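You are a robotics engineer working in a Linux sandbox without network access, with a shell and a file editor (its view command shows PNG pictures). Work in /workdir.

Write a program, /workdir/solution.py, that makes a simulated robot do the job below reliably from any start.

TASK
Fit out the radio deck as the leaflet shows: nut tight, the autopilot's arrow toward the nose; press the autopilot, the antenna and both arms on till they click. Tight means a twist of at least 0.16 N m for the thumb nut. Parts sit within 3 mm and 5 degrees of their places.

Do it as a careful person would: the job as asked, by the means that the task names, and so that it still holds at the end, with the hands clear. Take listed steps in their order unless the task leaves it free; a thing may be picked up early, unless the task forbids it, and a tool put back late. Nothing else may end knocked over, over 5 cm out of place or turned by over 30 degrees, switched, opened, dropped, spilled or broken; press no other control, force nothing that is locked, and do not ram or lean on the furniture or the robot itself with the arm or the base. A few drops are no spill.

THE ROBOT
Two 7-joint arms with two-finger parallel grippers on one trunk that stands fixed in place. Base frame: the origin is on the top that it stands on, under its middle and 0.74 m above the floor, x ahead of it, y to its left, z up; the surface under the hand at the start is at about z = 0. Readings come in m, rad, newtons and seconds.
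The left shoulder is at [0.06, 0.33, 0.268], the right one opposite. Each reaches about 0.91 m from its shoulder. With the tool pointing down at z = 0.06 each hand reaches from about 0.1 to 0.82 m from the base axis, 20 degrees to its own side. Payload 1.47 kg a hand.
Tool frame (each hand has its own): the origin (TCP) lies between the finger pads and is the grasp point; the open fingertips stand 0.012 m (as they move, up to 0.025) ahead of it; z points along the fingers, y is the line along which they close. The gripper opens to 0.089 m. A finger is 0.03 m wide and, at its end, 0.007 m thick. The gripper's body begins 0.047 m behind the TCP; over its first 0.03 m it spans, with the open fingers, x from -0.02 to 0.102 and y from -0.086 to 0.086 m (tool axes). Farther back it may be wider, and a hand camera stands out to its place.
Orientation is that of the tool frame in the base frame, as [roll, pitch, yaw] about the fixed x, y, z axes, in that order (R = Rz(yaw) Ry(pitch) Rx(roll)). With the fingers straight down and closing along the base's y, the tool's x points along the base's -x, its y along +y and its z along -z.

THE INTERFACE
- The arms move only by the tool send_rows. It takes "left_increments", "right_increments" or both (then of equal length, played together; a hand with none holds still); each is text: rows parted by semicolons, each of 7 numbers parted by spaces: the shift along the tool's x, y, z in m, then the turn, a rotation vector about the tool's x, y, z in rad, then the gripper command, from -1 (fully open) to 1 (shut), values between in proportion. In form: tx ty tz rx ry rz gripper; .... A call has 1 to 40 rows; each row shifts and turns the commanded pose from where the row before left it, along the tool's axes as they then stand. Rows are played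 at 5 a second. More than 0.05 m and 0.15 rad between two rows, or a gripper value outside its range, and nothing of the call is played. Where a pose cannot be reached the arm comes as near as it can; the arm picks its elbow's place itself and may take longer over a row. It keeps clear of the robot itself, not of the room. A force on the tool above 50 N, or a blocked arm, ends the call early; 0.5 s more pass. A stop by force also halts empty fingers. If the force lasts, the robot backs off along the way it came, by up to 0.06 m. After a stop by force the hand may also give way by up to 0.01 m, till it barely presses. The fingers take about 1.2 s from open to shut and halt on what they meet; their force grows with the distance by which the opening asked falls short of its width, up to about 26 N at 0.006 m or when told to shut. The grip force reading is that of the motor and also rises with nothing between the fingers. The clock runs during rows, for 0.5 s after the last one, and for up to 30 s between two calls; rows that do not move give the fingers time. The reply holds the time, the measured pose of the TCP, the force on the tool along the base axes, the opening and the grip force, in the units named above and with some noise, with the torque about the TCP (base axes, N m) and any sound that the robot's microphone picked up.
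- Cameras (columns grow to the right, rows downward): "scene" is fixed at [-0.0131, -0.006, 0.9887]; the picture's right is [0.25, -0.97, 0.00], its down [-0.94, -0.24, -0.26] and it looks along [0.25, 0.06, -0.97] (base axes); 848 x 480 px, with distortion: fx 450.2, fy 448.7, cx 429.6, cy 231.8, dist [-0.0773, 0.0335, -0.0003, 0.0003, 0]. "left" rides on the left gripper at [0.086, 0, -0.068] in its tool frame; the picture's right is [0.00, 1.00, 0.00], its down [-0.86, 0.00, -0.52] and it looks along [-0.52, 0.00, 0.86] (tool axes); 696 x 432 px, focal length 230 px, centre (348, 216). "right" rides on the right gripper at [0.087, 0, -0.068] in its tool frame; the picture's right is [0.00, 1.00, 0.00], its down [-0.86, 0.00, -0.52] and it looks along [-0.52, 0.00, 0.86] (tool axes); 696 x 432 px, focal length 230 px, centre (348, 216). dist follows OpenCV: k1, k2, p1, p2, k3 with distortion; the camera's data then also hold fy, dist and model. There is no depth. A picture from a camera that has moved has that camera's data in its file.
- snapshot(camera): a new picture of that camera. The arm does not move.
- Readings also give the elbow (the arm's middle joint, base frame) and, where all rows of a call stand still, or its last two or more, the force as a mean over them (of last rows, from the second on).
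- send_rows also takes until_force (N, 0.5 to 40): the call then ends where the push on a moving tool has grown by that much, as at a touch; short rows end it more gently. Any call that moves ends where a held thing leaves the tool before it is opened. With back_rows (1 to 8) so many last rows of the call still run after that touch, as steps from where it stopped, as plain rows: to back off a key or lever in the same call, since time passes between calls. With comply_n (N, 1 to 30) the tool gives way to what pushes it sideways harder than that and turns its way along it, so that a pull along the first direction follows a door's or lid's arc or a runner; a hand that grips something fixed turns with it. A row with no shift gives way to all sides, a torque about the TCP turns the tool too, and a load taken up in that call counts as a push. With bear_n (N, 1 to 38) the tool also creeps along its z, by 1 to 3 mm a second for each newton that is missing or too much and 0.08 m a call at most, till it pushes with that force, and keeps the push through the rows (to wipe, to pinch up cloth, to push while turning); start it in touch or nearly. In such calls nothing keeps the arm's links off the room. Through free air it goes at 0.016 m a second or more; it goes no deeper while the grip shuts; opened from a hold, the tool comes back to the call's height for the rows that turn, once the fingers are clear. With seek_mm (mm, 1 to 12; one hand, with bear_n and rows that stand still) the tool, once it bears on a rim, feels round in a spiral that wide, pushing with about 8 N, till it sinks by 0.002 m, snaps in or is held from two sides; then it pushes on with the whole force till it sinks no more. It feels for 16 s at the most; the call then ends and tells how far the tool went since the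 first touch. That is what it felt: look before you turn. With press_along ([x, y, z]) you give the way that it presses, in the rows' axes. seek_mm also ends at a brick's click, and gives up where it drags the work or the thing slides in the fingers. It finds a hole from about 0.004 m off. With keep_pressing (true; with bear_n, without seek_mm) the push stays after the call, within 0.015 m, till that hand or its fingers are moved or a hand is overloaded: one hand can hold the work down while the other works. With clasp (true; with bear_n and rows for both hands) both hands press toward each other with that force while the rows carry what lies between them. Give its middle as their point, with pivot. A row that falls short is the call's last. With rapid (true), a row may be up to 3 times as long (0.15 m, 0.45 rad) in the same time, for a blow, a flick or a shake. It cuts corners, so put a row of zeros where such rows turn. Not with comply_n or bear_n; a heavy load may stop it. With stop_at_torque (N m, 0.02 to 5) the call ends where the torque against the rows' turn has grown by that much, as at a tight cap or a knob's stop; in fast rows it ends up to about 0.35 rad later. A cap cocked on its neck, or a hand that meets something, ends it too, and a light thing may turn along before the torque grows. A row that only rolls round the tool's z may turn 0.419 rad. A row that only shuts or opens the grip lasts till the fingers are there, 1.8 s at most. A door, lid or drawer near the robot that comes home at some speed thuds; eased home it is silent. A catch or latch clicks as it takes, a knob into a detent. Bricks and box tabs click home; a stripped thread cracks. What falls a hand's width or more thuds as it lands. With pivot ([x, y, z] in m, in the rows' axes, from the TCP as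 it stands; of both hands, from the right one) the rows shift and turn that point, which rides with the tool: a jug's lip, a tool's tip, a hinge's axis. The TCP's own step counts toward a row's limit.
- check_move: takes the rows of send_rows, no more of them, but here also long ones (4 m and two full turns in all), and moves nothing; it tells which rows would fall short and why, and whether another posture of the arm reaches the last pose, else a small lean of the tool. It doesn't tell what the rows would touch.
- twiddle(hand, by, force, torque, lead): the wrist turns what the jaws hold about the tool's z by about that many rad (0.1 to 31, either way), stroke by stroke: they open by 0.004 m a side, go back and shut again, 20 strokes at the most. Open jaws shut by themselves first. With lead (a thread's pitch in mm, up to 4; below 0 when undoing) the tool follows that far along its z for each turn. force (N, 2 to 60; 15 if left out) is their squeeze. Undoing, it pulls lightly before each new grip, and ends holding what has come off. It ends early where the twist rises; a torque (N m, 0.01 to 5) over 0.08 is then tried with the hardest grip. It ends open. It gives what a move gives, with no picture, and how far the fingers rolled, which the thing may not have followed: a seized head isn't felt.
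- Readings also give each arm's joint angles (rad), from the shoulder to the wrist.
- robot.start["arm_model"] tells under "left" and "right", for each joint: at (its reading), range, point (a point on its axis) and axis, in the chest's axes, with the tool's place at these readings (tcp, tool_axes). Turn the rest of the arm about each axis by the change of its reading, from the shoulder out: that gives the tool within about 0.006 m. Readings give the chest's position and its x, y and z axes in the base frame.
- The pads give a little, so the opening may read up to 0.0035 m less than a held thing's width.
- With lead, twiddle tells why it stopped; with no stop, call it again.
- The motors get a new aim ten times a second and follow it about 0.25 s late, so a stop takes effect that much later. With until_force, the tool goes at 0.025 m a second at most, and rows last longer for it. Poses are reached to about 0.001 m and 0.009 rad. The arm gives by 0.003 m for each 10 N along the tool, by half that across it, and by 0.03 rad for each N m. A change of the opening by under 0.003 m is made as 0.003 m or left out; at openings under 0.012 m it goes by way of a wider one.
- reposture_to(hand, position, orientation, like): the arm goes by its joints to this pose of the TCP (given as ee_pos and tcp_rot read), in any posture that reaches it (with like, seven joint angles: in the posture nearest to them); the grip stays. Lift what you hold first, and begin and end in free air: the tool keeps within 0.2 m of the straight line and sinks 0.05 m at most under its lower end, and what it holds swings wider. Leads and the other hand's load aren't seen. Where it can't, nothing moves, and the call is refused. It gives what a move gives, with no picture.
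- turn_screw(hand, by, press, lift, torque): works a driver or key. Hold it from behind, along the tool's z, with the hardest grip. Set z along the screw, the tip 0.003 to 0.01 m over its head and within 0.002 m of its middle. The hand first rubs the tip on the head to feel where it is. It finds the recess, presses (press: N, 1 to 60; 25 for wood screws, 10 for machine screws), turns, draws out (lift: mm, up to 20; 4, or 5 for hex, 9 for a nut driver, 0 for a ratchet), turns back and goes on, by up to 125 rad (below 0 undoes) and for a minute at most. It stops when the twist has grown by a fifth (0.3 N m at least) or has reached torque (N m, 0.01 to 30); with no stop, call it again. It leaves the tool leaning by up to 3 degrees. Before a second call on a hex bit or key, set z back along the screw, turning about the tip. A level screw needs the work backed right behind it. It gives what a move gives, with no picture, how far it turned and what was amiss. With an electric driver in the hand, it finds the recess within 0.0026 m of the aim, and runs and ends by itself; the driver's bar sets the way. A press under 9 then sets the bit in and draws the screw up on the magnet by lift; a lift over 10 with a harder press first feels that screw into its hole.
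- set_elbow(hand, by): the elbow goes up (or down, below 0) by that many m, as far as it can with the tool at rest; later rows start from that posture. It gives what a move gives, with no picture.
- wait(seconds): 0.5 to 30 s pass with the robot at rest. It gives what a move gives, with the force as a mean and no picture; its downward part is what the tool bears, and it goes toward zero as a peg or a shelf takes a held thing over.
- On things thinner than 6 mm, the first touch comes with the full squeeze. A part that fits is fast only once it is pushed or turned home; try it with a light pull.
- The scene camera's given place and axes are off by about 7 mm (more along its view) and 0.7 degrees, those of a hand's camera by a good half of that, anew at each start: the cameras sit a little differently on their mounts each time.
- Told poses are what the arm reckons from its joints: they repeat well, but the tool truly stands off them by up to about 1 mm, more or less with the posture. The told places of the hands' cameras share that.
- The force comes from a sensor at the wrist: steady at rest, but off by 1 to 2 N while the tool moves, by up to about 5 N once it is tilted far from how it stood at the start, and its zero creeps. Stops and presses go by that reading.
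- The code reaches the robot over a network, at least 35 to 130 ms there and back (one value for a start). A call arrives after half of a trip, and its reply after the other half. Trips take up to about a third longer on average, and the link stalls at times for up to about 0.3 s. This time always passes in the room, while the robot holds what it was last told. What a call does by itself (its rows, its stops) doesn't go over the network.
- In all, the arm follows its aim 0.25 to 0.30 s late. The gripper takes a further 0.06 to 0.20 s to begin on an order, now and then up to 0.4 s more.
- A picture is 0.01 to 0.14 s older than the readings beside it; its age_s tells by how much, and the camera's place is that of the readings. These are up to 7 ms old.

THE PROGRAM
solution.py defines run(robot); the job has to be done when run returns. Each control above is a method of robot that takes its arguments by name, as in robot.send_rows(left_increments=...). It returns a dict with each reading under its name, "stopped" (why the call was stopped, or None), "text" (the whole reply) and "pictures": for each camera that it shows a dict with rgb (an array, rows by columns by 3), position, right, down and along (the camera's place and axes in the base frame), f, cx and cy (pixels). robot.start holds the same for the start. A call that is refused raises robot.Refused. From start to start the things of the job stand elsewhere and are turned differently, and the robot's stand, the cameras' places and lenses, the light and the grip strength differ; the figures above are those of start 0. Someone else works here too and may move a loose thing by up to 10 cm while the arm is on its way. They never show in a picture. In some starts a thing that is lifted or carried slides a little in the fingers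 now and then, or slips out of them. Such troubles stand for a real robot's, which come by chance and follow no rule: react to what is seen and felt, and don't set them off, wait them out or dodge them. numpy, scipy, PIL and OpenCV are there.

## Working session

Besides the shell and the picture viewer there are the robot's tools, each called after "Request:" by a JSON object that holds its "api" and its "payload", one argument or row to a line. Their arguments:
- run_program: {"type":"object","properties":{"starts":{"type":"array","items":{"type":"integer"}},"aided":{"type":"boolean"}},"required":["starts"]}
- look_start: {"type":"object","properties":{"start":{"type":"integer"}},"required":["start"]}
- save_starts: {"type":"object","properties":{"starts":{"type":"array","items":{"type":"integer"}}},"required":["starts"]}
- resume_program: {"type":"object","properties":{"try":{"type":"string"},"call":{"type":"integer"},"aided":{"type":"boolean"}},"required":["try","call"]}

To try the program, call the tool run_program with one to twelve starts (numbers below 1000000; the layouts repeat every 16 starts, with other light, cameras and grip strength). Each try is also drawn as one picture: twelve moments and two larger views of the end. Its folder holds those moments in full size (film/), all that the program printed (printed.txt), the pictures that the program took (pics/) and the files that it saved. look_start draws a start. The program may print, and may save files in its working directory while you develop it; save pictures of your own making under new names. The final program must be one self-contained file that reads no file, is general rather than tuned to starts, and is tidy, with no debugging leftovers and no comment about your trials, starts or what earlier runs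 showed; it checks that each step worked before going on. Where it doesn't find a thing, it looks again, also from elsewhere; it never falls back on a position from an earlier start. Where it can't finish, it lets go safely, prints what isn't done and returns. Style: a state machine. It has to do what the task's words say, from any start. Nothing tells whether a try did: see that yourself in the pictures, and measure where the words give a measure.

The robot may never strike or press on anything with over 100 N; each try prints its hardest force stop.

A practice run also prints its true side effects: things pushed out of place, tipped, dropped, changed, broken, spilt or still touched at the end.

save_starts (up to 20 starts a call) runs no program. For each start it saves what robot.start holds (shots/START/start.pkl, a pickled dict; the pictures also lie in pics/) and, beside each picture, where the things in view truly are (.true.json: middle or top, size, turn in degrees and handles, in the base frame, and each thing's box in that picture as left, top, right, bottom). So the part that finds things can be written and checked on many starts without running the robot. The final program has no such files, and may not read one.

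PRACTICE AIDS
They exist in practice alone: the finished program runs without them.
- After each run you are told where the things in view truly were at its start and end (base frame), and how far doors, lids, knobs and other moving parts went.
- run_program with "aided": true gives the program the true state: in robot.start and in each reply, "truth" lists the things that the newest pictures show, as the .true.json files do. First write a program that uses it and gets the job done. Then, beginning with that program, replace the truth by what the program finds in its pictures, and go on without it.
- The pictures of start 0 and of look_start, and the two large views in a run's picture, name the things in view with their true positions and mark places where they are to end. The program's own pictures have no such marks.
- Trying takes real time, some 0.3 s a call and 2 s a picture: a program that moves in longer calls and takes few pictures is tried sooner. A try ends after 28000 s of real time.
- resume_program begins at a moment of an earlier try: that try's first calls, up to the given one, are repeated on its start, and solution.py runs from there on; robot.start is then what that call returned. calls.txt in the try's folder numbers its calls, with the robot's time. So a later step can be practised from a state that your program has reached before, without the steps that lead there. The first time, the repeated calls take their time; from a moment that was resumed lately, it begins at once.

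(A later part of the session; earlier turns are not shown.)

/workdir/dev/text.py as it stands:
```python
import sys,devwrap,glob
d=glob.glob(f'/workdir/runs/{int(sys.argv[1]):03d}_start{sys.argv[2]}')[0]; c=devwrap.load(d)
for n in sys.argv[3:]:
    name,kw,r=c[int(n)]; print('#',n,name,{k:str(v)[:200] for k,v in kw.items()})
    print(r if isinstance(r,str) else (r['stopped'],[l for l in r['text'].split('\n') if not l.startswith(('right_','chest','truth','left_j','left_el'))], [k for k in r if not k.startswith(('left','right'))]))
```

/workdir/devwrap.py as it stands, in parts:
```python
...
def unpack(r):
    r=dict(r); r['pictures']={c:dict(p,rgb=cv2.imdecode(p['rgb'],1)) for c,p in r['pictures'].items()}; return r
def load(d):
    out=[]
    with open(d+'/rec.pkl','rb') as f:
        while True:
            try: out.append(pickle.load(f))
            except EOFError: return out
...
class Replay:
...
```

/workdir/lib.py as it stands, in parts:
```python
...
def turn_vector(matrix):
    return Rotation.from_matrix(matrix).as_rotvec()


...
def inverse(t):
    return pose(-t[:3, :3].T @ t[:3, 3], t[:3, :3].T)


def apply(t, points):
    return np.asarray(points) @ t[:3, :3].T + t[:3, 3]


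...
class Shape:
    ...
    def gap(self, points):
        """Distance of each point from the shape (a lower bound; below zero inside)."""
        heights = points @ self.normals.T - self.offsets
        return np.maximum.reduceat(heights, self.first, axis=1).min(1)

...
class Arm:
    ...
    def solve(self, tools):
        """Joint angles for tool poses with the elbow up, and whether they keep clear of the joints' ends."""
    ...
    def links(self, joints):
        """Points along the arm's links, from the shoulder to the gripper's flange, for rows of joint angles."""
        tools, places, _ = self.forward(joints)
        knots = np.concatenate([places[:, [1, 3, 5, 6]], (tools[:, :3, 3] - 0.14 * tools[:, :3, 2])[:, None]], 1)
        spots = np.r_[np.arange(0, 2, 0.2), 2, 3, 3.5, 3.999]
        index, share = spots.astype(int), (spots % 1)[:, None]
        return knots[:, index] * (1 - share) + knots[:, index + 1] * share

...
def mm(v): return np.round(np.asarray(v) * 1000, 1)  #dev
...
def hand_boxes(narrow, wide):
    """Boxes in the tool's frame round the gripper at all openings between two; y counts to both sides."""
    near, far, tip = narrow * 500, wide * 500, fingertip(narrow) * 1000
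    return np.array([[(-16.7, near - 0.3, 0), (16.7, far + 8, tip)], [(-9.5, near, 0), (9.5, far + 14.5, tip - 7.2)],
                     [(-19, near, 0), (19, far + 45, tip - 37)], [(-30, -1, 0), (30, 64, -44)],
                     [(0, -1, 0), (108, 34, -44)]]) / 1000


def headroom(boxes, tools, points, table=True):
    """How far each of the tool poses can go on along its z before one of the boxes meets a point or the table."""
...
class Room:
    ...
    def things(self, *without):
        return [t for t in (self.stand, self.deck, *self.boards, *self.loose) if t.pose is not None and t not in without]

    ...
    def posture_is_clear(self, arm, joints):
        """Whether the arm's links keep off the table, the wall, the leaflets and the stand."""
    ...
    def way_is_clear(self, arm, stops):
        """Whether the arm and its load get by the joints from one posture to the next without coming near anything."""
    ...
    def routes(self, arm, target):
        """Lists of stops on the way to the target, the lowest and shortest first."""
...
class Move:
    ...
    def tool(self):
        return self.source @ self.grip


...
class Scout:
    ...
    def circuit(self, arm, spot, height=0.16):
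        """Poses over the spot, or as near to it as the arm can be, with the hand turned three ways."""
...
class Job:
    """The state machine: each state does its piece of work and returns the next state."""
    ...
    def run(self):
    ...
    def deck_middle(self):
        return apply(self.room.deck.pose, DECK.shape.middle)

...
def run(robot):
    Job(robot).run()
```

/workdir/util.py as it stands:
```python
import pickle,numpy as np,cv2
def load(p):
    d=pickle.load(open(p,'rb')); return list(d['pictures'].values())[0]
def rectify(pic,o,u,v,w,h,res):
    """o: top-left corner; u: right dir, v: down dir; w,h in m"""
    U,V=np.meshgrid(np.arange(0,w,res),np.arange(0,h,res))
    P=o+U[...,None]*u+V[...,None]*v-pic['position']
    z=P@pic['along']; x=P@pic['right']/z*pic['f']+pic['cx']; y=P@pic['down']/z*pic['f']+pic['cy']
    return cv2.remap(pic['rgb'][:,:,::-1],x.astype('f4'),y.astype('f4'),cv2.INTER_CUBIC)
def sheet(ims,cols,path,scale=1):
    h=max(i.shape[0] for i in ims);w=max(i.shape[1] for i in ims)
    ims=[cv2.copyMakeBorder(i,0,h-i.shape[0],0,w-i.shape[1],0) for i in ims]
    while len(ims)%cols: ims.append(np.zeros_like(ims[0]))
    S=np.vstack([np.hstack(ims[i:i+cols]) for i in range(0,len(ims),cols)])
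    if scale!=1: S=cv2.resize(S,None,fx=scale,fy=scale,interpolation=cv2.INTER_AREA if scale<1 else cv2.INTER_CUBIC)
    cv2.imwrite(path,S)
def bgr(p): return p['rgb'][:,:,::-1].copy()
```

```bash
cd /workdir && W=200 ./lg 15 0 "STEP antenna" 200 | tail -22 | grep -v "^  loose"; echo ------; W=230 ./lg 15 3 "STEP clamp" 60 | grep -v "hover\| rp "
```

```text
deck [ 1.2 -0.3 -0.2] [-0.   0.1 -0. ] sup 0.86 agr 0.46 px 36554 share 0.47 sd [0.2 0.1 0.1]
in hand [-0.2  0.8  0.2] [-0.  0.  0.] sup 1.00 agr -0.42 px 3788 share 1.00 sd [0.6 0.3 0.7]
  #192 sr l n=1 {'until_force': 6} t=486.2 p=[0.3309, 0.238, 0.1169] f=[-0.8, -0.7, -0.3] w=0.0416
  #193 sr l n=8 {'until_force': 5} t=487.5 p=[0.3307, 0.2381, 0.1113] f=[-1.9, -1.3, 0.7] w=0.0416 stopped in row 4 (left hand): TOUCH
height [-0.3 -0.4 15.9]
  #194 sr l n=2 {'bear_n': 10, 'press_along': [0.7087770338126002, -0.002172235415223466, 0.705429229429227], 'seek_mm': 4} t=490.6 p=[0.3308, 0.2374, 0.0968] f=[-1.6, -0.9, 2.9] w=0.0416 stopped in r
seek height [-0.2 -1.1  1.4]
  #195 sr l n=8 {'bear_n': 10, 'press_along': [0.7166590256282779, 0.0039004289214288057, 0.6974128100628465], 'comply_n': 2} t=492.8 p=[0.3312, 0.2373, 0.0964] f=[-2.6, -0.3, 10.4] w=0.0416
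press height [ 0.2 -1.2  1. ]
  #196 sr l n=8 {'bear_n': 22, 'press_along': [0.7242871743701425, 0.005924548279215819, 0.6894729789996139], 'comply_n': 2} t=494.9 p=[0.3309, 0.2371, 0.0952] f=[-1.4, -0.2, 18.6] w=0.0416  | heard: 
press height [-0.1 -1.4 -0.2]
  #197 sr l t=496.9 p=[0.3305, 0.2372, 0.0952] f=[-0.4, -0.4, 0.1] w=0.0483
  #198 sr l t=498.5 p=[0.3747, 0.225, 0.1337] f=[-0.6, -0.8, 0.0] w=0.0483
fitted antenna [-0.3  0.1  0.3] [ 0.1 -0.8  0. ] sup 1.00 agr -0.08 px 1840 share 1.00 sd [2.7 0.7 0.5]
  #200 sr l t=500.3 p=[0.3746, 0.2248, 0.1337] f=[-0.5, -0.6, 0.0] w=0.0886
TROUBLE the left hand gets to no place to look from
  #201 sr l t=502.1 p=[0.4051, 0.2164, 0.1638] f=[-0.9, -0.7, 0.1] w=0.0886
Traceback (most recent call last):
AttributeError: 'NoneType' object has no attribute 'seat'

cpu 38.8
------
==== STEP clamp bar
move left 1.2 final tip [-3.9  0.   6.3] z [-0.2588  0.     -0.9659] 0.013 0.006 0.003 [0. 0. 0.]
  #61 sr l t=119.3 p=[0.2634, 0.3595, 0.1147] f=[0.3, 0.9, -0.1] w=0.026
moved peg strip [ 0.2 -3.4  0. ] [ 0.  -0.   0.3] sup 1.00 agr 0.53 px 1272 share 0.66 sd [0.6 2.  0.4]
  #63 sr l t=120.9 p=[0.2665, 0.3672, 0.1459] f=[0.5, 0.6, -0.1] w=0.026
move left 1.2 final tip [-3.9  0.   6.3] z [-0.2588  0.     -0.9659] 0.013 0.006 0.003 [0. 0. 0.]
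  #65 sr l t=122.8 p=[0.2636, 0.3584, 0.115] f=[0.5, 1.0, -0.1] w=0.026
  #67 sr l n=6 {'until_force': 6} t=126.1 p=[0.2574, 0.3457, 0.0617] f=[0.5, 0.6, 0.1] w=0.026
  #69 sr l n=4 {'until_force': 6} t=128.6 p=[0.2558, 0.338, 0.0301] f=[0.3, 0.5, -0.1] w=0.026
  #70 sr l t=129.9 p=[0.2559, 0.338, 0.0301] f=[0.4, 0.5, 0.0] w=0.0132
  #72 sr l t=132.2 p=[0.2551, 0.3378, 0.1158] f=[0.4, 0.8, -0.5] w=0.0132
deck [-0.  -0.2 -0.6] [ 0.  -0.  -0.1] sup 1.00 agr 0.50 px 22800 share 0.70 sd [0.2 0.2 0.3]
  loose * [-0.8  0.7  0.3] [ 0.  -0.1 -0.4] sup 1.00 agr 0.57 px 3304 share 1.00 sd [0.5 0.2 0.6]
in hand [-0.8  0.7  0.4] [-0.  -0.  -0.3] sup 0.98 agr 0.57 px 3300 share 0.99 sd [0.4 0.1 0.5]
  #75 sr l n=2 {'until_force': 6} t=136.5 p=[0.3536, 0.0859, 0.0952] f=[-0.1, -0.5, -0.3] w=0.0132
deck [-0.2 -0.3 -0.4] [-0. -0. -0.] sup 0.98 agr 0.49 px 26144 share 0.71 sd [0.2 0.2 0.3]
  loose * [ 0.   0.1 -0.1] [ 0.  -0.  -0.1] sup 1.00 agr 0.58 px 3292 share 0.99 sd [0.6 0.2 0.7]
in hand [ 0.1  0.  -0.1] [-0.  -0.  -0.1] sup 1.00 agr 0.58 px 3296 share 0.99 sd [0.4 0.1 0.5]
  #77 sr l n=1 {'until_force': 6} t=137.8 p=[0.3537, 0.0858, 0.0922] f=[-0.2, -0.5, -0.1] w=0.0132
  #78 sr l n=9 {'until_force': 5} t=139.1 p=[0.3535, 0.0865, 0.0885] f=[-0.3, -0.1, 0.4] w=0.0132 stopped in row 4 (left hand): TOUCH
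height [ 0.2  0.5 19.6]
  #79 sr l n=2 {'bear_n': 10, 'press_along': [0.2596593817637332, -0.0008536332029008977, 0.9656998895994714], 'seek_mm': 4} t=158.1 p=[0.3513, 0.0866, 0.068] f=[10.4, 2.3, 9.1] w=0.0132  | the left tool went since the first touch
seek height [-2.   0.6 -0.9]
  #80 sr l t=159.5 p=[0.3515, 0.0866, 0.0679] f=[-0.5, -0.3, -0.2] w=0.0185
  #81 sr l t=161.3 p=[0.3417, 0.066, 0.1345] f=[-0.7, 0.1, 0.1] w=0.0185
fitted clamp bar [1.2 1.5 1.4] [ 2.7  1.2 -4.6] sup 0.35 agr 0.24 px 1554 share 0.94 sd [0.6 1.6 2. ]
  #83 sr l t=163.6 p=[0.342, 0.0659, 0.1345] f=[-0.4, -0.3, -0.1] w=0.0888
fitted clamp bar [0.2 0.5 1.1] [ 2.7  0.6 -4. ] sup 0.30 agr 0.31 px 4896 share 0.96 sd [0.3 0.3 0.7]
TROUBLE it does not sit in its place
  #90 sr l t=173.5 p=[0.3527, 0.0896, 0.1904] f=[0.2, 0.1, -0.2] w=0.0888
  #91 sr l t=174.3 p=[0.3526, 0.0895, 0.19] f=[0.2, 0.1, -0.1] w=0.0888
  #98 sr l t=186.8 p=[0.353, 0.0905, 0.1597] f=[0.0, 0.0, 0.0] w=0.0888
TROUBLE the part is not to be seen
  #109 sr l t=200.4 p=[0.4237, 0.0304, 0.2905] f=[-0.4, -0.8, 0.2] w=0.0888
  #110 sr l t=201.2 p=[0.4241, 0.0306, 0.2903] f=[-0.4, -0.8, 0.3] w=0.0888
  #117 sr l t=213.0 p=[0.3529, 0.0903, 0.1595] f=[0.1, -0.2, 0.0] w=0.0888
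```

```bash
cd /workdir && W=330 ./lg 15 1 "STEP front servo" 400 | grep -B3 -A14 "TROUBLE.*slipped" | grep -v "hover"
```

```text
  #86 sr l n=4 {'until_force': 6} t=141.3 p=[0.4281, 0.1707, 0.0529] f=[0.0, -0.1, 0.3] w=0.032
  #87 sr l t=142.7 p=[0.4282, 0.1706, 0.053] f=[0.2, -0.3, 0.5] w=0.0201
  #89 sr l t=144.8 p=[0.4283, 0.1706, 0.1376] f=[0.0, 0.1, -0.2] w=0.0 stopped in row 6 (left hand): the held thing left the tool; the commanded pose is now the measured one
TROUBLE the servo slipped out of the fingers
  #90 sr l t=145.9 p=[0.4282, 0.1704, 0.1678] f=[0.0, -0.1, 0.1] w=0.0
  #91 sr l t=148.0 p=[0.4283, 0.1703, 0.1676] f=[0.0, -0.1, 0.2] w=0.0888
  #92 rp l t=151.9 p=[0.4238, 0.1671, 0.1599] f=[0.0, -0.1, 0.4] w=0.0888
  #94 rp l t=155.0 p=[0.4237, 0.1663, 0.1606] f=[-0.2, 0.0, 0.2] w=0.0888
  #96 rp l t=158.2 p=[0.4234, 0.1669, 0.1598] f=[-0.2, -0.2, 0.3] w=0.0888
servo at [ 0.4188  0.164  -0.0001] up 1.00 score 2029 agree 0.56 support 0.90 px 4248 share 1.00
move left 1.7 final tip [ 6.   0.  28.4] z [ 0.  0. -1.] 0.02 0.006 0.003 [0. 0. 0.]
  #98 rp l t=161.1 p=[0.4239, 0.168, 0.1147] f=[-0.3, -0.1, 0.4] w=0.0888
  #99 sr l t=162.7 p=[0.4239, 0.1677, 0.1149] f=[-0.1, -0.1, 0.4] w=0.032
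  #101 sr l n=4 {'until_force': 6} t=165.0 p=[0.4237, 0.1676, 0.083] f=[-0.3, -0.2, 0.2] w=0.032
  #103 sr l n=4 {'until_force': 6} t=167.3 p=[0.4231, 0.1678, 0.0533] f=[-0.3, -0.3, 0.5] w=0.032
  #104 sr l t=168.7 p=[0.4231, 0.1678, 0.0533] f=[-0.3, -0.2, 0.6] w=0.0201
--
  #198 sr l t=470.4 p=[0.279, 0.1488, 0.0313] f=[-0.1, -0.4, 0.8] w=0.0119
  #200 sr l t=472.5 p=[0.2793, 0.1481, 0.1167] f=[0.0, -0.3, 0.6] w=0.0119
  #201 rp l t=474.3 p=[0.3716, 0.2609, 0.1164] f=[-0.3, -0.4, 0.7] w=0.0 stopped (left hand): the held thing left the tool; the commanded pose is now the measured one
TROUBLE the servo arm slipped out of the fingers
  #202 sr l t=475.5 p=[0.3709, 0.2609, 0.1461] f=[-0.1, -0.2, 0.6] w=0.0
  #203 sr l t=477.7 p=[0.3711, 0.2609, 0.1461] f=[-0.2, -0.2, 0.5] w=0.0884
  #204 rp l t=479.0 p=[0.372, 0.2633, 0.1603] f=[-0.2, -0.1, 0.9] w=0.0884
  #206 rp l t=482.1 p=[0.3716, 0.2636, 0.1603] f=[-0.2, -0.2, 0.6] w=0.0884
  #208 rp l t=485.2 p=[0.3716, 0.2636, 0.16] f=[-0.3, -0.2, 0.6] w=0.0884
servo arm at [0.5055 0.2474 0.006 ] up -0.00 score 520 agree 0.42 support 0.97 px 1291 share 0.99
TROUBLE no hand can take the servo arm where it lies
  #210 sr l t=486.9 p=[0.3714, 0.2637, 0.1896] f=[0.2, -0.1, 0.5] w=0.0884
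TROUBLE no hand can take the servo arm where it lies
  #211 sr l t=488.1 p=[0.3712, 0.2636, 0.2201] f=[-0.1, -0.2, 0.5] w=0.0884
TROUBLE no hand can take the servo arm where it lies
  #212 sr l t=489.2 p=[0.3711, 0.2635, 0.25] f=[-0.3, -0.1, 0.6] w=0.0884
TROUBLE no hand can take the servo arm where it lies
  #213 sr l t=490.6 p=[0.3718, 0.2634, 0.28] f=[-0.4, 0.0, 0.6] w=0.0884
```

```bash
cd /workdir && cat >> devtools.py <<'EOF'
def replay(run,start,stop=None,verbose=False):
    """the Job as it stood when the recorded calls ran out (or at call `stop`)"""
    lib.note=(lambda *a:print(*a)) if verbose else (lambda *a:None)
    r=devwrap.Replay(f'/workdir/runs/{run:03d}_start{start}',stop); job=Job(r)
    import io,contextlib
    try:
        with contextlib.redirect_stdout(sys.stdout if verbose else io.StringIO()): job.run()
    except devwrap.Diverged as e: print('replay ended:',e,r._n)
    return job
def pics(run,start,calls,name='view/p.png',box=None,scale=1,cols=3):
    c=devwrap.load(f'/workdir/runs/{run:03d}_start{start}'); ims=[]
    for n in calls:
        im=(next(iter(devwrap.unpack(c[n][2])['pictures'].values()))['rgb'][:,:,::-1]*1.3).clip(0,255).astype('u1')
        if box: im=im[box[1]:box[3],box[0]:box[2]]
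        im=cv2.resize(im,None,fx=scale,fy=scale,interpolation=cv2.INTER_CUBIC); cv2.putText(im,str(n),(4,16),0,0.6,(0,255,255),2); ims.append(im)
    while len(ims)%cols and len(ims)>cols: ims.append(ims[0]*0)
    cv2.imwrite('/workdir/'+name,np.vstack([np.hstack(ims[i:i+cols]) for i in range(0,len(ims),cols)]))
EOF
cat > dev/pics.py <<'EOF'
from devtools import *
a=sys.argv
pics(int(a[1]),int(a[2]),[int(x) for x in a[3].split(',')],box=[int(x) for x in a[4].split(',')] if len(a)>4 else None,scale=float(a[5]) if len(a)>5 else 1,cols=int(a[6]) if len(a)>6 else 3)
EOF
./py dev/pics.py 15 3 76,82,85 200,80,500,330 1.3; ./py dev/text.py 15 3 78 79 | grep -o "left_tcp_rot[^]]*\|went since[^]]*"; W=420 ./lg 15 3 "#79" 1; cp view/p.png view/p1.png;  ./py dev/pics.py 15 1 199,205,207 0,0,696,432 0.7
```

```text
left_tcp_rot: [3.141, 0.264, -1.576
left_tcp_rot: [-3.11, 0.285, -1.576
went since the first touch: [-0.0023, 0.0, -0.0002
went since the first touch', 'chest position', 'chest axes', 'pictures'
  #79 sr l n=2 {'bear_n': 10, 'press_along': [0.2596593817637332, -0.0008536332029008977, 0.9656998895994714], 'seek_mm': 4} t=158.1 p=[0.3513, 0.0866, 0.068] f=[10.4, 2.3, 9.1] w=0.0132  | the left tool went since the first touch: [-0.0023, 0.0, -0.0002]
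```

View /workdir/view/p1.png

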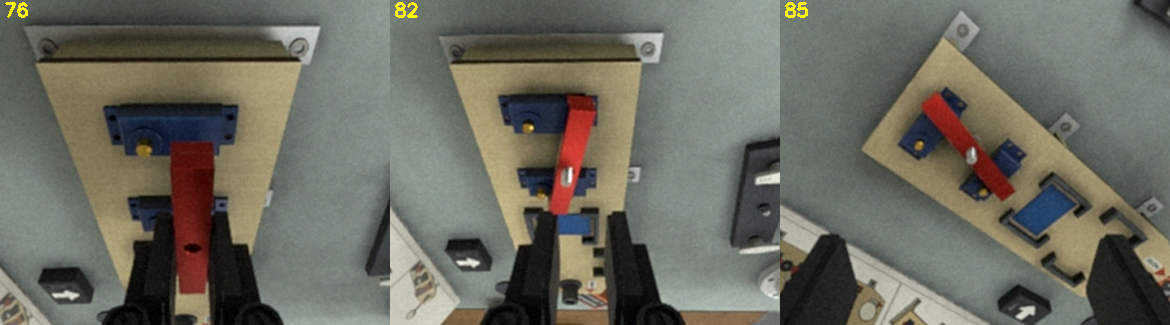

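View /workdir/view/p.png

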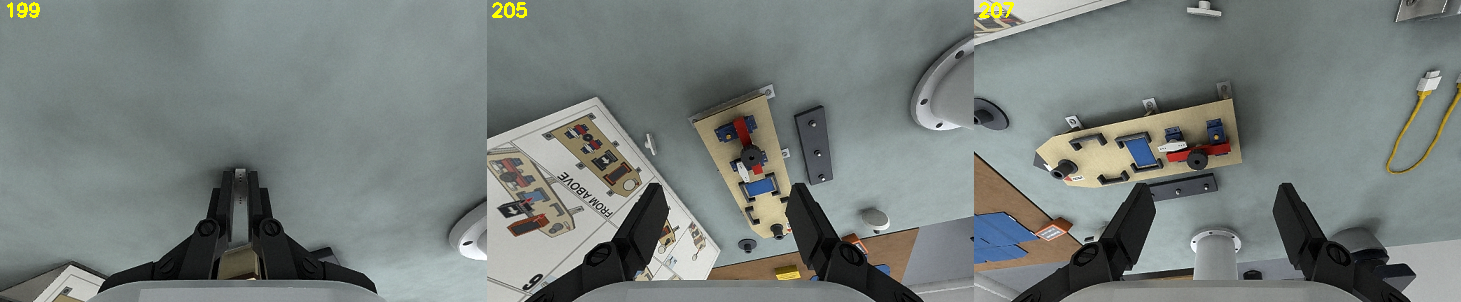

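```bash
cd /workdir && cat > dev/x.py <<'EOF'
from devtools import *
job=replay(15,0,201)
room,arm=job.room,job.left
P=job.scout.circuit(arm,job.deck_middle(),0.18); print(len(P), arm.opening)
for p in P:
    for r in room.routes(arm,p):
        j,g=arm.solve(r); print(g, room.way_is_clear(arm,[arm.joints,*j]),end=' ')
    print()
EOF
./py dev/x.py; W=250 ./lg 15 1 "STEP front servo" 12; W=250 ./lg 15 2 "STEP" 400 | grep "fitted\|TROUBLE\|height\|STEP"
```

```text
replay ended: end 201
3 0.0886
[ True] False [ True  True] False [ True  True  True  True] False [ True  True] False [ True  True  True  True] False [ True  True] False [ True  True  True  True] False [ True  True] False [ True  True  True  True] False [ True  True] False [ True  True  True  True] False [ True  True] False [ True  True  True  True] False [ True  True] False [ True  True  True  True] False [ True  True] False [ True  True  True  True] False [ True  True] False [ True  True  True  True] False [ True  True] False [ True  True  True  True] False 
[ True] False [ True  True] False [ True  True  True  True] False [ True  True] False [ True  True  True  True] False [ True  True] False [ True  True  True  True] False [ True  True] False [ True  True  True  True] False [ True  True] False [ True  True  True  True] False [ True  True] False [ True  True  True  True] False [ True  True] False [ True  True  True  True] False [ True  True] False [ True  True  True  True] False [ True  True] False [ True  True  True  True] False [ True  True] False [ True  True  True  True] False 
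[ True] False [ True  True] False [ True  True  True  True] False [ True  True] False [ True  True  True  True] False [ True  True] False [ True  True  True  True] False [ True  True] False [ True  True  True  True] False [ True  True] False [ True  True  True  True] False [ True  True] False [ True  True  True  True] False [ True  True] False [ True  True  True  True] False [ True  True] False [ True  True  True  True] False [ True  True] False [ True  True  True  True] False [ True  True] False [ True  True  True  True] False 
==== STEP front servo
move right 9.0 [0.18 0.07 0.  ] tip [0.  0.  4.4] z [ 0.  0. -1.] 0.02 0.006 0.006 [0. 0. 0.]
  #23 rp l t=51.1 p=[0.1, 0.7206, 0.3302] f=[0.2, -0.1, 0.4] w=0.0888
  #24 rp r t=54.7 p=[0.3483, 0.3054, 0.1601] f=[-0.2, -0.2, -0.1] w=0.0888
  #26 rp r t=58.6 p=[0.3479, 0.3052, 0.1598] f=[-0.1, -0.2, 0.0] w=0.0888
  #28 rp r t=61.8 p=[0.3481, 0.3051, 0.1603] f=[-0.1, -0.1, 0.1] w=0.0888
calibrated right [-2.2896 -0.5887 -0.3909  4.6331 -5.2115 -3.3678 -0.7765 -0.5441  0.062 ] [[454 617 578]
 [471 625 590]]
  #30 rp REFUSED it found no way there; nothing moved
  #31 rp REFUSED it found no way there; nothing moved
  #32 rp r t=63.5 p=[0.3482, 0.3051, 0.174] f=[0.0, 0.3, -0.5] w=0.0888
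  #33 rp REFUSED it found no way there; nothing moved
==== STEP front servo
height [ 0.2  0.2 25.6]
seek height [ 0.7  1.4 -0.2]
fitted servo [0.2 0.1 0. ] [-0.7 -0.5 -0. ] sup 0.93 agr 0.51 px 1542 share 0.96 sd [0.9 0.4 1.4]
==== STEP rear servo
height [-0.1 -0.1 25. ]
seek height [ 0.   0.7 -0.8]
fitted servo [ 0.7 -0.4  0.3] [ 0.1 -0.7  0.1] sup 0.88 agr 0.43 px 1308 share 0.83 sd [1.3 0.5 1.3]
==== STEP clamp bar
height [ 0.4 -0.2 -0.7]
fitted clamp bar [-0.6 -0.3 -0.7] [-0.1 -0.7 -0.2] sup 0.94 agr 0.60 px 1720 share 0.95 sd [0.4 0.7 1.6]
==== STEP thumb nut
height [-0.1  0.7 11.6]
twiddle height [-0.8  2.2  9.4]
twiddle height [-0.1  2.1  6.2]
twiddle height [-0.3  1.9  4.7]
fitted thumb nut [-0.3  0.  -1.5] [-1.5 -0.2 -0.8] sup 0.92 agr 0.40 px 1142 share 1.00 sd [0.8 0.8 1.4]
==== STEP front servo arm
height [-0.1 -0.1  4.7]
seek height [1.1 1.  1.2]
press height [1.5 0.9 1. ]
press height [ 1.   0.8 -0.3]
fitted servo arm [ 0.3 -0.5  1.1] [-0.2  0.3  0.1] sup 1.00 agr 0.57 px 694 share 1.00 sd [0.2 1.3 2. ]
==== STEP rear servo arm
height [0.1 0.  0.4]
press height [ 0.2 -0.4 -3.5]
press height [ 0.6 -0.2 -4.2]
press height [ 0.7 -0.3 -5.3]
fitted servo arm [ 0.2 -0.2  0.3] [ 0.3  0.6 -0.5] sup 0.95 agr 0.61 px 556 share 1.00 sd [0.3 1.8 1.6]
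==== STEP battery
height [-0.6  0.   7.2]
seek height [-2.3  0.8 -0.8]
fitted battery [-0.8 -0.3 -0.9] [ 0.1 -1.2  0.1] sup 0.85 agr 0.40 px 2857 share 0.94 sd [1.3 0.2 0.8]
==== STEP autopilot
height [0.3 0.3 3.9]
seek height [-0.8  0.8  1.8]
press height [-0.7  1.   1.6]
press height [-0.7  1.   1.6]
press height [-0.7  1.   1.6]
press height [-0.7  1.1  1.5]
press height [-0.3  0.5 15.2]
press height [-0.6  0.5 14.2]
fitted autopilot [-0.5 -0.1 -0.5] [-0.8 -1.1  0. ] sup 0.83 agr 0.45 px 3656 share 1.00 sd [0.9 0.7 1.6]
==== STEP antenna
height [-0.6  0.4 16. ]
seek height [-0.3  0.6  1.4]
press height [-0.   0.6  0.8]
press height [-0.4  0.5 -0.4]
fitted antenna [-0.1 -0.2  0.5] [-0.4 -1.   0.7] sup 1.00 agr -0.11 px 1892 share 1.00 sd [2.9 0.6 0.5]
TROUBLE the left hand gets to no place to look from
```

```bash
cd /workdir && W=250 ./lg 15 2 "STEP autopilot" 40 | grep -v "hover\|loose" | sed -n '12,34p' | sed "s/'press_along': \[[^]]*\]//"; W=250 ./lg 15 2 "STEP rear servo arm" 30 | grep -v "hover\|loose" | sed -n '7,24p' | sed "s/'press_along': \[[^]]*\]//";  W=150 ./lg 15 1 "#30" 28 | cut -c1-110 | tail -22; ./py dev/text.py 15 2 $(grep -B1 "^press height" runs/015_start2/log.txt | grep -o "#[0-9]*" | tr -d '#' | sed -n '6,11p') | grep -o "left_tcp_rot[^]]*\|left_torque[^]]*" | paste - -
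cat > dev/x.py <<'EOF'
from devtools import *
job=replay(15,0,201)
room,arm=job.room,job.left
print(arm.tool, room.clutter[:,2].max())
b=hand_boxes(0.011,arm.opening); b[:,0,1]=0; b+=np.array([-1,1])[:,None]*0.006
for t in room.things(room.stand):
    print(t.kind.name,[headroom(b[k:k+1],arm.tool[None],apply(t.pose,t.shape.cloud)).round(3)[0] for k in range(5)]) if t.kind.name in('antenna','leaflet') else 0
print(room.posture_is_clear(arm,arm.joints[None]), [t.shape.gap(apply(inverse(t.pose),arm.links(arm.joints[None])[0])).min() for t in room.boards])
EOF
./py dev/x.py
```

```text
  #173 sr l n=4 {'until_force': 6} t=449.6 p=[0.3121, 0.2236, 0.0735] f=[0.2, -0.5, -0.7] w=0.05
deck [-0.   0.4  0.3] [-0.  0. -0.] sup 0.92 agr 0.51 px 43848 share 0.42 sd [0.1 0.1 0.1]
in hand [ 0.4  0.  -0.4] [ 0.   0.  -0.1] sup 0.80 agr 0.30 px 7988 share 1.00 sd [0.6 0.2 0.5]
  #175 sr l n=1 {'until_force': 6} t=450.9 p=[0.3122, 0.2234, 0.0704] f=[0.0, -0.2, -0.8] w=0.05
  #176 sr l n=4 {'until_force': 5} t=452.2 p=[0.3128, 0.2235, 0.0672] f=[-0.4, 0.5, -0.3] w=0.05 stopped in row 4 (left hand): TOUCH
height [0.3 0.3 3.9]
  #177 sr l n=2 {'bear_n': 10, , 'seek_mm': 4} t=457.1 p=[0.3117, 0.224, 0.0651] f=[0.6, 0.5, 0.4] w=0.05 stopped in row 2 (left hand): it sank and bears again, or is hel
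seek height [-0.8  0.8  1.8]
  #178 sr l n=8 {'bear_n': 10, , 'comply_n': 2} t=459.4 p=[0.3118, 0.2242, 0.0649] f=[-1.8, -1.5, 8.9] w=0.05
press height [-0.7  1.   1.6]
  #179 sr l n=8 {'bear_n': 22, , 'comply_n': 2} t=461.6 p=[0.3118, 0.2242, 0.0649] f=[-2.3, 0.1, 24.2] w=0.05
press height [-0.7  1.   1.6]
  #180 sr l n=8 {'bear_n': 32, , 'comply_n': 2} t=463.8 p=[0.3118, 0.2242, 0.0649] f=[-1.1, 0.0, 31.3] w=0.05
press height [-0.7  1.   1.6]
  #181 sr l n=8 {'bear_n': 37, , 'comply_n': 2} t=466.0 p=[0.3118, 0.2243, 0.0648] f=[1.4, 0.8, 34.2] w=0.05
press height [-0.7  1.1  1.5]
  #182 sr l t=467.9 p=[0.3117, 0.2244, 0.0648] f=[0.1, 0.1, -0.3] w=0.0559
  #183 sr l t=469.8 p=[0.3035, 0.227, 0.1226] f=[0.3, 0.2, -0.3] w=0.0559
  #184 rp l t=473.0 p=[0.3117, 0.2236, 0.1396] f=[-0.2, -0.2, -0.4] w=0.0559
  #185 sr l t=474.6 p=[0.3118, 0.2236, 0.1396] f=[-0.2, -0.2, -0.4] w=0.0
  #186 sr l n=5 {'until_force': 5} t=477.3 p=[0.3117, 0.2241, 0.088] f=[0.1, 0.2, -0.1] w=0.0
  #187 sr l n=7 {'until_force': 3} t=479.4 p=[0.3122, 0.2239, 0.0787] f=[0.1, -0.3, 0.3] w=0.0 stopped in row 7 (left hand): TOUCH
  #188 sr l n=8 {'bear_n': 10, , 'comply_n': 2} t=481.6 p=[0.3122, 0.2237, 0.0785] f=[0.1, 0.0, 10.0] w=0.0
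  #127 sr l t=378.5 p=[0.1823, 0.1192, 0.0452] f=[0.6, -0.1, -0.2] w=0.0121
  #129 sr l t=380.5 p=[0.1826, 0.1191, 0.1164] f=[0.3, 0.0, 0.0] w=0.0121
  #130 rp l t=383.7 p=[0.3221, 0.109, 0.1161] f=[0.0, -0.3, -0.3] w=0.0121
deck [-0.2 -0.5  0.2] [-0.  0. -0.] sup 0.99 agr 0.46 px 15232 share 0.60 sd [0.2 0.2 0.3]
  #132 sr l n=2 {'until_force': 6} t=385.8 p=[0.3219, 0.1033, 0.0925] f=[-0.3, 0.1, 0.5] w=0.0121
deck [-0.2 -0.8 -0.1] [ 0. -0.  0.] sup 0.97 agr 0.42 px 17712 share 0.67 sd [0.2 0.3 0.3]
in hand [0.9 0.2 0.4] [ 0. -0.  0.] sup 0.61 agr -0.18 px 827 share 1.00 sd [1.2 0.4 1.4]
  #134 sr l n=1 {'until_force': 6} t=387.2 p=[0.3219, 0.1037, 0.09] f=[0.4, 0.4, 0.5] w=0.0121
  #135 sr l n=4 {'until_force': 5} t=388.9 p=[0.3219, 0.1035, 0.0811] f=[0.3, 0.3, 0.5] w=0.0121 stopped in row 4 (left hand): TOUCH
height [0.1 0.  0.4]
  #136 sr l n=8 {'bear_n': 10, , 'comply_n': 2} t=391.1 p=[0.322, 0.1031, 0.0772] f=[0.0, 0.9, 9.2] w=0.0121
press height [ 0.2 -0.4 -3.5]
  #36 rp r t=69.3 p=[0.3483, 0.3053, 0.1751] f=[0.0, -0.4, -0.1] w=0.0888
  #37 rp r t=72.1 p=[0.3301, 0.2911, 0.1755] f=[-0.1, -0.2, -0.1] w=0.0888
  #38 rp REFUSED it found no way there; nothing moved
  #39 rp REFUSED it found no way there; nothing moved
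  #40 rp r t=73.2 p=[0.3297, 0.2906, 0.2003] f=[-0.1, -0.4, -0.1] w=0.0888
  #41 rp REFUSED it found no way there; nothing moved
  #42 rp REFUSED it found no way there; nothing moved
  #43 rp r t=74.5 p=[0.3302, 0.291, 0.2505] f=[-0.5, -0.1, 0.2] w=0.0888
  #44 rp REFUSED it found no way there; nothing moved
TROUBLE the hand does not get over it
  #45 sr r t=75.8 p=[0.3294, 0.2891, 0.2699] f=[0.0, -0.1, -0.4] w=0.0888  | right hand out of reach, approach
move left 9.9 [0.18 0.07 0.  ] tip [ 8.1  0.  10.4] z [ 0.5    0.    -0.866] 0.02 0.006 0.006 [0. 0. 0.]
  #46 rp r t=79.0 p=[0.2997, -0.3305, 0.4] f=[0.1, 0.0, -0.3] w=0.0888
  #47 rp l t=82.1 p=[0.1907, 0.246, 0.1146] f=[0.0, -0.2, 0.4] w=0.0888
  #48 sr l t=83.7 p=[0.1914, 0.2462, 0.1148] f=[0.3, -0.2, 0.4] w=0.0323
hover [ 0.7 -0.3  0. ] [0.  0.  0.6] sup 0.91 agr 0.40 px 1536 share 1.00 sd [0.5 0.5 0.4]
  #50 sr l n=5 {'until_force': 6} t=86.6 p=[0.1733, 0.2596, 0.0756] f=[0.0, -0.5, 0.3] w=0.0323
hover [-0.2  0.2  0. ] [ 0.   0.  -0.9] sup 0.96 agr 0.32 px 2358 share 1.00 sd [0.5 0.4 0.3]
  #52 sr l n=5 {'until_force': 6} t=89.6 p=[0.1535, 0.2742, 0.0323] f=[0.3, -0.2, 0.4] w=0.0323
  #53 sr l t=90.8 p=[0.1534, 0.2743, 0.0323] f=[0.2, 0.0, 0.4] w=0.0201
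  #55 sr l t=93.0 p=[0.1534, 0.2742, 0.1176] f=[0.0, -0.2, -0.1] w=0.0201
  #56 rp l t=94.8 p=[0.1779, 0.0663, 0.1169] f=[-0.1, 0.0, -0.2] w=0.0201
left_tcp_rot: [-3.14, 0.0, 1.573	left_torque: [-0.04, -0.16, 0.0
left_tcp_rot: [-3.14, 0.0, 1.573	left_torque: [0.05, -0.19, -0.03
left_tcp_rot: [-3.14, 0.0, 1.573	left_torque: [-0.01, -0.08, -0.02
left_tcp_rot: [-3.14, 0.002, 1.573	left_torque: [0.16, -0.14, 0.22
left_tcp_rot: [-3.14, -0.002, -0.523	left_torque: [0.08, 0.02, 0.01
left_tcp_rot: [-3.14, -0.004, -0.523	left_torque: [0.12, 0.05, 0.0
replay ended: end 201
[[ 0.6646 -0.2591 -0.7009  0.3746]
 [-0.1754 -0.9659  0.1907  0.2248]
 [-0.7264 -0.0038 -0.6873  0.1337]
 [ 0.      0.      0.      1.    ]] 0.05
leaflet [np.float64(0.138), np.float64(0.153), np.float64(0.172), np.float64(0.193), np.float64(-0.161)]
leaflet [np.float64(0.138), np.float64(0.153), np.float64(0.172), np.float64(0.193), np.float64(0.11)]
leaflet [np.float64(0.138), np.float64(0.153), np.float64(0.172), np.float64(0.193), np.float64(0.11)]
antenna [np.float64(0.029), np.float64(0.036), np.float64(0.066), np.float64(0.098), np.float64(0.098)]
[ True] [np.float64(0.10687966615506765), np.float64(0.27910328685007013), np.float64(0.3688468294869872)]
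```

```bash
cd /workdir && W=200 ./lg 15 2 "STEP rear servo arm" 30 | grep "loose\|in hand\|move"; W=200 ./lg 15 0 "STEP autopilot" 40 | grep "height\|heard" | sed "s/'press_along': \[[^]]*\]//"; grep -c "heard: snap" runs/015_start*/log.txt;  grep -oh "heard: .*" runs/015_start*/log.txt | sort | uniq -c; ./py dev/pics.py 15 2 128,131,133 300,200,396,330 4; grep -h "^in hand\|loose \*" runs/015_start[0-3]/log.txt | awk '{gsub(/\[|\]/," "); print}' | awk '{o=($1=="in")?2:2; if (sqrt($3*$3+$4*$4+$5*$5)>1.6) print}'
```

```text
move left 1.1 final tip [3.  0.  6.2] z [ 0.  0. -1.] 0.012 0.006 0.003 [0. 0. 0.]
  loose  [ 0.2 -0.1  0.1] [-0.  -0.4 -1.3] sup 0.74 agr -0.17 px 1046 share 1.00 sd [1.3 0.3 1.2]
  loose  [-4.  -0.2 11.8] [ 0.  17.6 -0.7] sup 0.71 agr -0.15 px 651 share 1.00 sd [1.4 0.4 1.5]
  loose  [-0.2 -0.4  7.7] [-0.  18.5 -0.3] sup 0.75 agr -0.16 px 696 share 1.00 sd [1.3 0.4 1.4]
  loose * [ 1.9 -0.2  3.3] [ 0.1 14.1 -0.8] sup 0.83 agr -0.17 px 807 share 1.00 sd [1.4 0.6 1.4]
  loose * [0.3 0.1 0.1] [-0.  -1.9 -0.3] sup 0.57 agr -0.18 px 848 share 1.00 sd [1.4 0.5 1.4]
  loose  [-8.2  0.2 11.8] [-0.1 28.2  0.8] sup 0.50 agr -0.11 px 367 share 1.00 sd [1.4 0.7 1.5]
  loose  [-2.9 -0.2  8.9] [ 0.1 20.8  0.4] sup 0.46 agr -0.11 px 472 share 1.00 sd [1.3 0.3 1.5]
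  loose  [-6.7 -0.2 13. ] [ 0.  20.9  0.7] sup 0.47 agr -0.08 px 439 share 1.00 sd [1.4 0.3 1.5]
  loose  [-2.4 -0.1 11.6] [-0.  27.9  0.4] sup 0.54 agr -0.08 px 406 share 1.00 sd [1.3 0.3 1.4]
  loose  [-2.2  0.3  3.9] [-0.  16.8  1. ] sup 0.47 agr -0.18 px 553 share 1.00 sd [1.3 0.4 1.5]
in hand [0.9 0.2 0.4] [ 0. -0.  0.] sup 0.61 agr -0.18 px 827 share 1.00 sd [1.2 0.4 1.4]
height [ 0.  -0.6  3.4]
seek height [-2.3 -0.9 -0.3]
press height [-2.  -0.9 -0.4]
press height [-2.  -0.9 -1.1]
  #175 sr l n=8 {'bear_n': 32, , 'comply_n': 2} t=457.5 p=[0.3122, 0.124, 0.0658] f=[-2.9, 1.8, 32.7] w=0.036  | heard
press height [-2.1 -0.8 -1.3]
  #177 sr l t=461.4 p=[0.3054, 0.1288, 0.1236] f=[-0.7, 0.3, -0.2] w=0.042  | heard: pop
runs/015_start0/log.txt:4
runs/015_start1/log.txt:1
runs/015_start2/log.txt:4
runs/015_start3/log.txt:0
      1 heard: pop
      9 heard: snap
in hand  -1.7 -0.4  1.3   -0.   0.  -0.1  sup 0.85 agr 0.36 px 6368 share 1.00 sd  0.4 0.2 0.4 
  loose *  0.7 0.4 2.8   0.2 3.1 0.5  sup 0.91 agr 0.50 px 3136 share 1.00 sd  0.4 0.3 0.5 
in hand  -1.   0.5  1.4   0. 0. 0.  sup 1.00 agr 0.40 px 1948 share 0.99 sd  0.6 0.2 0.6 
in hand  -0.9 -0.6  1.2   -0.  0.  0.  sup 1.00 agr 0.49 px 2277 share 1.00 sd  0.6 0.2 0.5 
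  loose *   1.9 -0.2  3.3    0.1 14.1 -0.8  sup 0.83 agr -0.17 px 807 share 1.00 sd  1.4 0.6 1.4 
```

View /workdir/view/p.png

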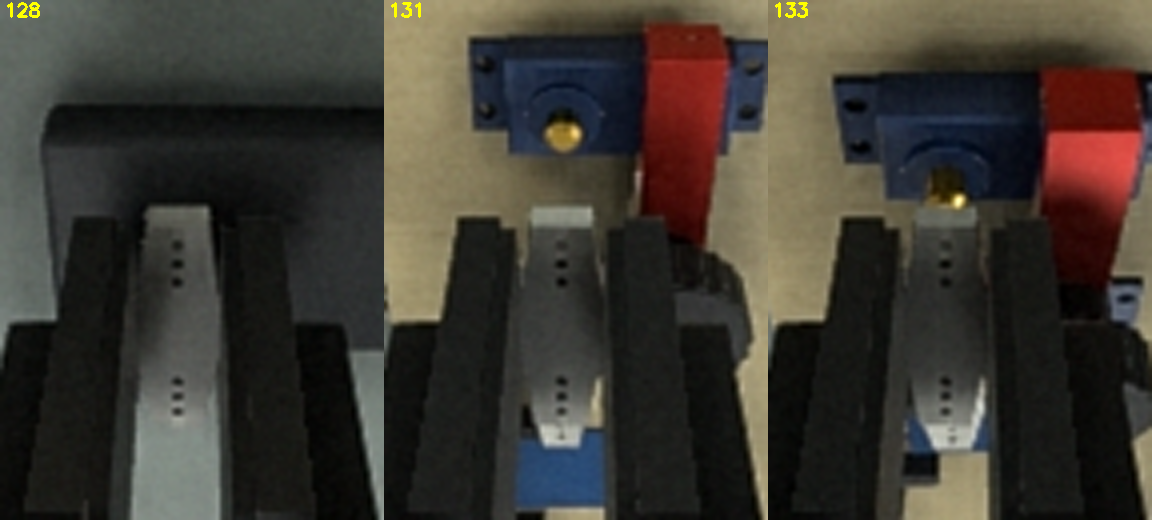

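```bash
cd /workdir && cat > dev/seq.py <<'EOF'
from devtools import *
run,st,a,b=map(int,sys.argv[1:5]); c=devwrap.load(f'runs/{run:03d}_start{st}'); R0=None
for n in range(a,b+1):
    name,k,r=c[n]
    if isinstance(r,str) or name=='snapshot': continue
    h='right' if 'right_increments' in k or k.get('hand')=='right' else 'left'
    R=Rotation.from_euler('xyz',r[h+'_tcp_rot']).as_matrix(); R0=R if R0 is None else R0
    print(n,name[:5],{x:y for x,y in k.items() if x in('bear_n','seek_mm','comply_n','until_force')},mm(r[h+'_ee_pos']),'rot(tool)',np.degrees(turn_vector(R0.T@R)).round(1),'f',r[h+'_ft_force'],'tq',r[h+'_torque'],'w',r[h+'_opening'],r.get('heard',''),r.get('the left tool went since the first touch',''),(r['stopped'] or '')[25:70])
EOF
./py dev/seq.py 15 0 168 178; W=200 ./lg 15 0 "STEP autopilot" 40 | grep "move\|in hand\|fitted"; ./py dev/seq.py 15 2 175 190;  ./py dev/seq.py 15 2 134 140
```

```text
168 send_ {'until_force': 6} [312.2 125.7  76.4] rot(tool) [0. 0. 0.] f [-0.6, 0.0, -0.5] tq [0.01, -0.09, 0.01] w 0.036   
170 send_ {'until_force': 6} [314.4 124.6  75.1] rot(tool) [-0.   0.  -0.1] f [-0.4, -0.1, -0.2] tq [0.02, -0.06, 0.01] w 0.036   
171 send_ {'until_force': 5} [314.3 124.2  70.5] rot(tool) [-0.   0.  -0.1] f [-1.1, 0.3, 0.1] tq [0.02, -0.03, 0.03] w 0.036   nd): the force on the tool changed by as much
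172 send_ {'bear_n': 10, 'seek_mm': 4} [312.  123.9  66.8] rot(tool) [ 0.2  0.2 -0.1] f [0.2, 0.8, 1.3] tq [0.04, -0.05, 0.0] w 0.036  [-0.0021, 0.0, -0.0033] nd): it sank and bears again, or is held from
173 send_ {'bear_n': 10, 'comply_n': 2} [312.3 123.9  66.7] rot(tool) [ 0.   0.4 -0.1] f [-0.9, 0.1, 8.6] tq [-0.02, -0.02, 0.01] w 0.036   
174 send_ {'bear_n': 22, 'comply_n': 2} [312.3 123.9  66. ] rot(tool) [ 0.   0.5 -0.1] f [-1.7, 1.7, 21.0] tq [0.09, -0.01, 0.01] w 0.036   
175 send_ {'bear_n': 32, 'comply_n': 2} [312.2 124.   65.8] rot(tool) [-0.1  1.  -0.1] f [-2.9, 1.8, 32.7] tq [0.16, -0.19, 0.13] w 0.036 snap  
176 send_ {} [312.2 124.   65.8] rot(tool) [ 0.1  0.9 -0.1] f [-0.6, 0.2, 0.0] tq [-0.01, -0.09, 0.0] w 0.042   
177 send_ {} [305.4 128.8 123.6] rot(tool) [ 0.8 -0.2 -0.1] f [-0.7, 0.3, -0.2] tq [-0.03, -0.08, 0.0] w 0.042 pop  
move left 0.9 final tip [0.  0.  5.5] z [ 0.  0. -1.] 0.036 0.006 0.003 [0. 0. 0.]
in hand [-0.2  0.8 -0. ] [ 0.   0.1 -0.1] sup 0.83 agr 0.41 px 6588 share 1.00 sd [0.3 0.1 0.3]
in hand [-1.7 -0.4  1.3] [-0.   0.  -0.1] sup 0.85 agr 0.36 px 6368 share 1.00 sd [0.4 0.2 0.4]
fitted autopilot [-0.1 -0.2  1.5] [-0.3 -1.2 -0.6] sup 0.88 agr 0.46 px 3704 share 1.00 sd [0.7 0.2 1. ]
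move left 6.2 final tip [ 0.7  0.  42.1] z [-0.7071  0.     -0.7071] 0.042 0.006 0.003 [0. 0. 0.]
175 send_ {'until_force': 6} [312.2 223.4  70.4] rot(tool) [0. 0. 0.] f [0.0, -0.2, -0.8] tq [0.04, 0.01, 0.0] w 0.05   
176 send_ {'until_force': 5} [312.8 223.5  67.2] rot(tool) [0. 0. 0.] f [-0.4, 0.5, -0.3] tq [0.0, -0.03, 0.0] w 0.05   nd): the force on the tool changed by as much
177 send_ {'bear_n': 10, 'seek_mm': 4} [311.7 224.   65.1] rot(tool) [-0.2  0.8  0.1] f [0.6, 0.5, 0.4] tq [0.0, 0.03, 0.01] w 0.05  [-0.0011, 0.0001, -0.0019] nd): it sank and bears again, or is held from
178 send_ {'bear_n': 10, 'comply_n': 2} [311.8 224.2  64.9] rot(tool) [0.  0.3 0.1] f [-1.8, -1.5, 8.9] tq [-0.04, -0.16, 0.0] w 0.05   
179 send_ {'bear_n': 22, 'comply_n': 2} [311.8 224.2  64.9] rot(tool) [0.  0.3 0.1] f [-2.3, 0.1, 24.2] tq [0.05, -0.19, -0.03] w 0.05   
180 send_ {'bear_n': 32, 'comply_n': 2} [311.8 224.2  64.9] rot(tool) [0.  0.3 0.1] f [-1.1, 0.0, 31.3] tq [-0.01, -0.08, -0.02] w 0.05   
181 send_ {'bear_n': 37, 'comply_n': 2} [311.8 224.3  64.8] rot(tool) [0.  0.2 0.1] f [1.4, 0.8, 34.2] tq [0.16, -0.14, 0.22] w 0.05   
182 send_ {} [311.7 224.4  64.8] rot(tool) [0.  0.3 0.1] f [0.1, 0.1, -0.3] tq [-0.01, 0.01, 0.0] w 0.0559   
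183 send_ {} [303.5 227.  122.6] rot(tool) [1.7 0.5 0.5] f [0.3, 0.2, -0.3] tq [-0.02, 0.04, 0.0] w 0.0559   
184 repos {} [311.7 223.6 139.6] rot(tool) [  0.5   0.1 120.2] f [-0.2, -0.2, -0.4] tq [0.05, -0.03, 0.0] w 0.0559   
185 send_ {} [311.8 223.6 139.6] rot(tool) [  0.5   0.1 120.2] f [-0.2, -0.2, -0.4] tq [0.04, -0.03, 0.0] w 0.0   
186 send_ {'until_force': 5} [311.7 224.1  88. ] rot(tool) [  0.6   0.  120.2] f [0.1, 0.2, -0.1] tq [-0.02, 0.02, 0.01] w 0.0   
187 send_ {'until_force': 3} [312.2 223.9  78.7] rot(tool) [  0.5   0.1 120.2] f [0.1, -0.3, 0.3] tq [0.04, 0.01, 0.01] w 0.0   nd): the force on the tool changed by as much
188 send_ {'bear_n': 10, 'comply_n': 2} [312.2 223.7  78.5] rot(tool) [  0.2   0.4 120.2] f [0.1, 0.0, 10.0] tq [0.08, 0.02, 0.01] w 0.0   
189 send_ {'bear_n': 22, 'comply_n': 2} [311.9 223.7  77.5] rot(tool) [  0.1   0.5 120.2] f [-0.3, 0.9, 20.2] tq [0.12, 0.05, 0.0] w 0.0 snap  
190 send_ {} [307.6 225.7 130.3] rot(tool) [  0.6  -0.1 120.3] f [-0.5, -0.1, -0.3] tq [0.03, -0.07, 0.0] w 0.0   
134 send_ {'until_force': 6} [321.9 103.7  90. ] rot(tool) [0. 0. 0.] f [0.4, 0.4, 0.5] tq [-0.07, 0.05, 0.02] w 0.0121   
135 send_ {'until_force': 5} [321.9 103.5  81.1] rot(tool) [-0.1  0.  -0.1] f [0.3, 0.3, 0.5] tq [-0.07, 0.03, 0.0] w 0.0121   nd): the force on the tool changed by as much
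136 send_ {'bear_n': 10, 'comply_n': 2} [322.  103.1  77.2] rot(tool) [ 0.2 -0.1  0. ] f [0.0, 0.9, 9.2] tq [0.03, -0.05, -0.01] w 0.0121   
137 send_ {'bear_n': 22, 'comply_n': 2} [322.4 103.3  76.5] rot(tool) [-0.1 -0.3 -0. ] f [-1.6, 0.9, 21.8] tq [0.05, 0.04, 0.01] w 0.0121   
138 send_ {'bear_n': 32, 'comply_n': 2} [322.5 103.2  75.4] rot(tool) [ 0.1 -0.8  0. ] f [-1.6, 1.7, 32.2] tq [0.25, 0.02, 0.02] w 0.0121 snap  
139 send_ {} [322.8 103.2  75.3] rot(tool) [ 0.1 -0.7 -0.1] f [1.8, 0.6, -0.4] tq [-0.07, -0.07, 0.01] w 0.0177   
140 send_ {} [316.5  92.  124.9] rot(tool) [-0.4 -0.9  0.1] f [0.3, 0.2, -0.4] tq [0.0, 0.04, 0.01] w 0.0177   
```

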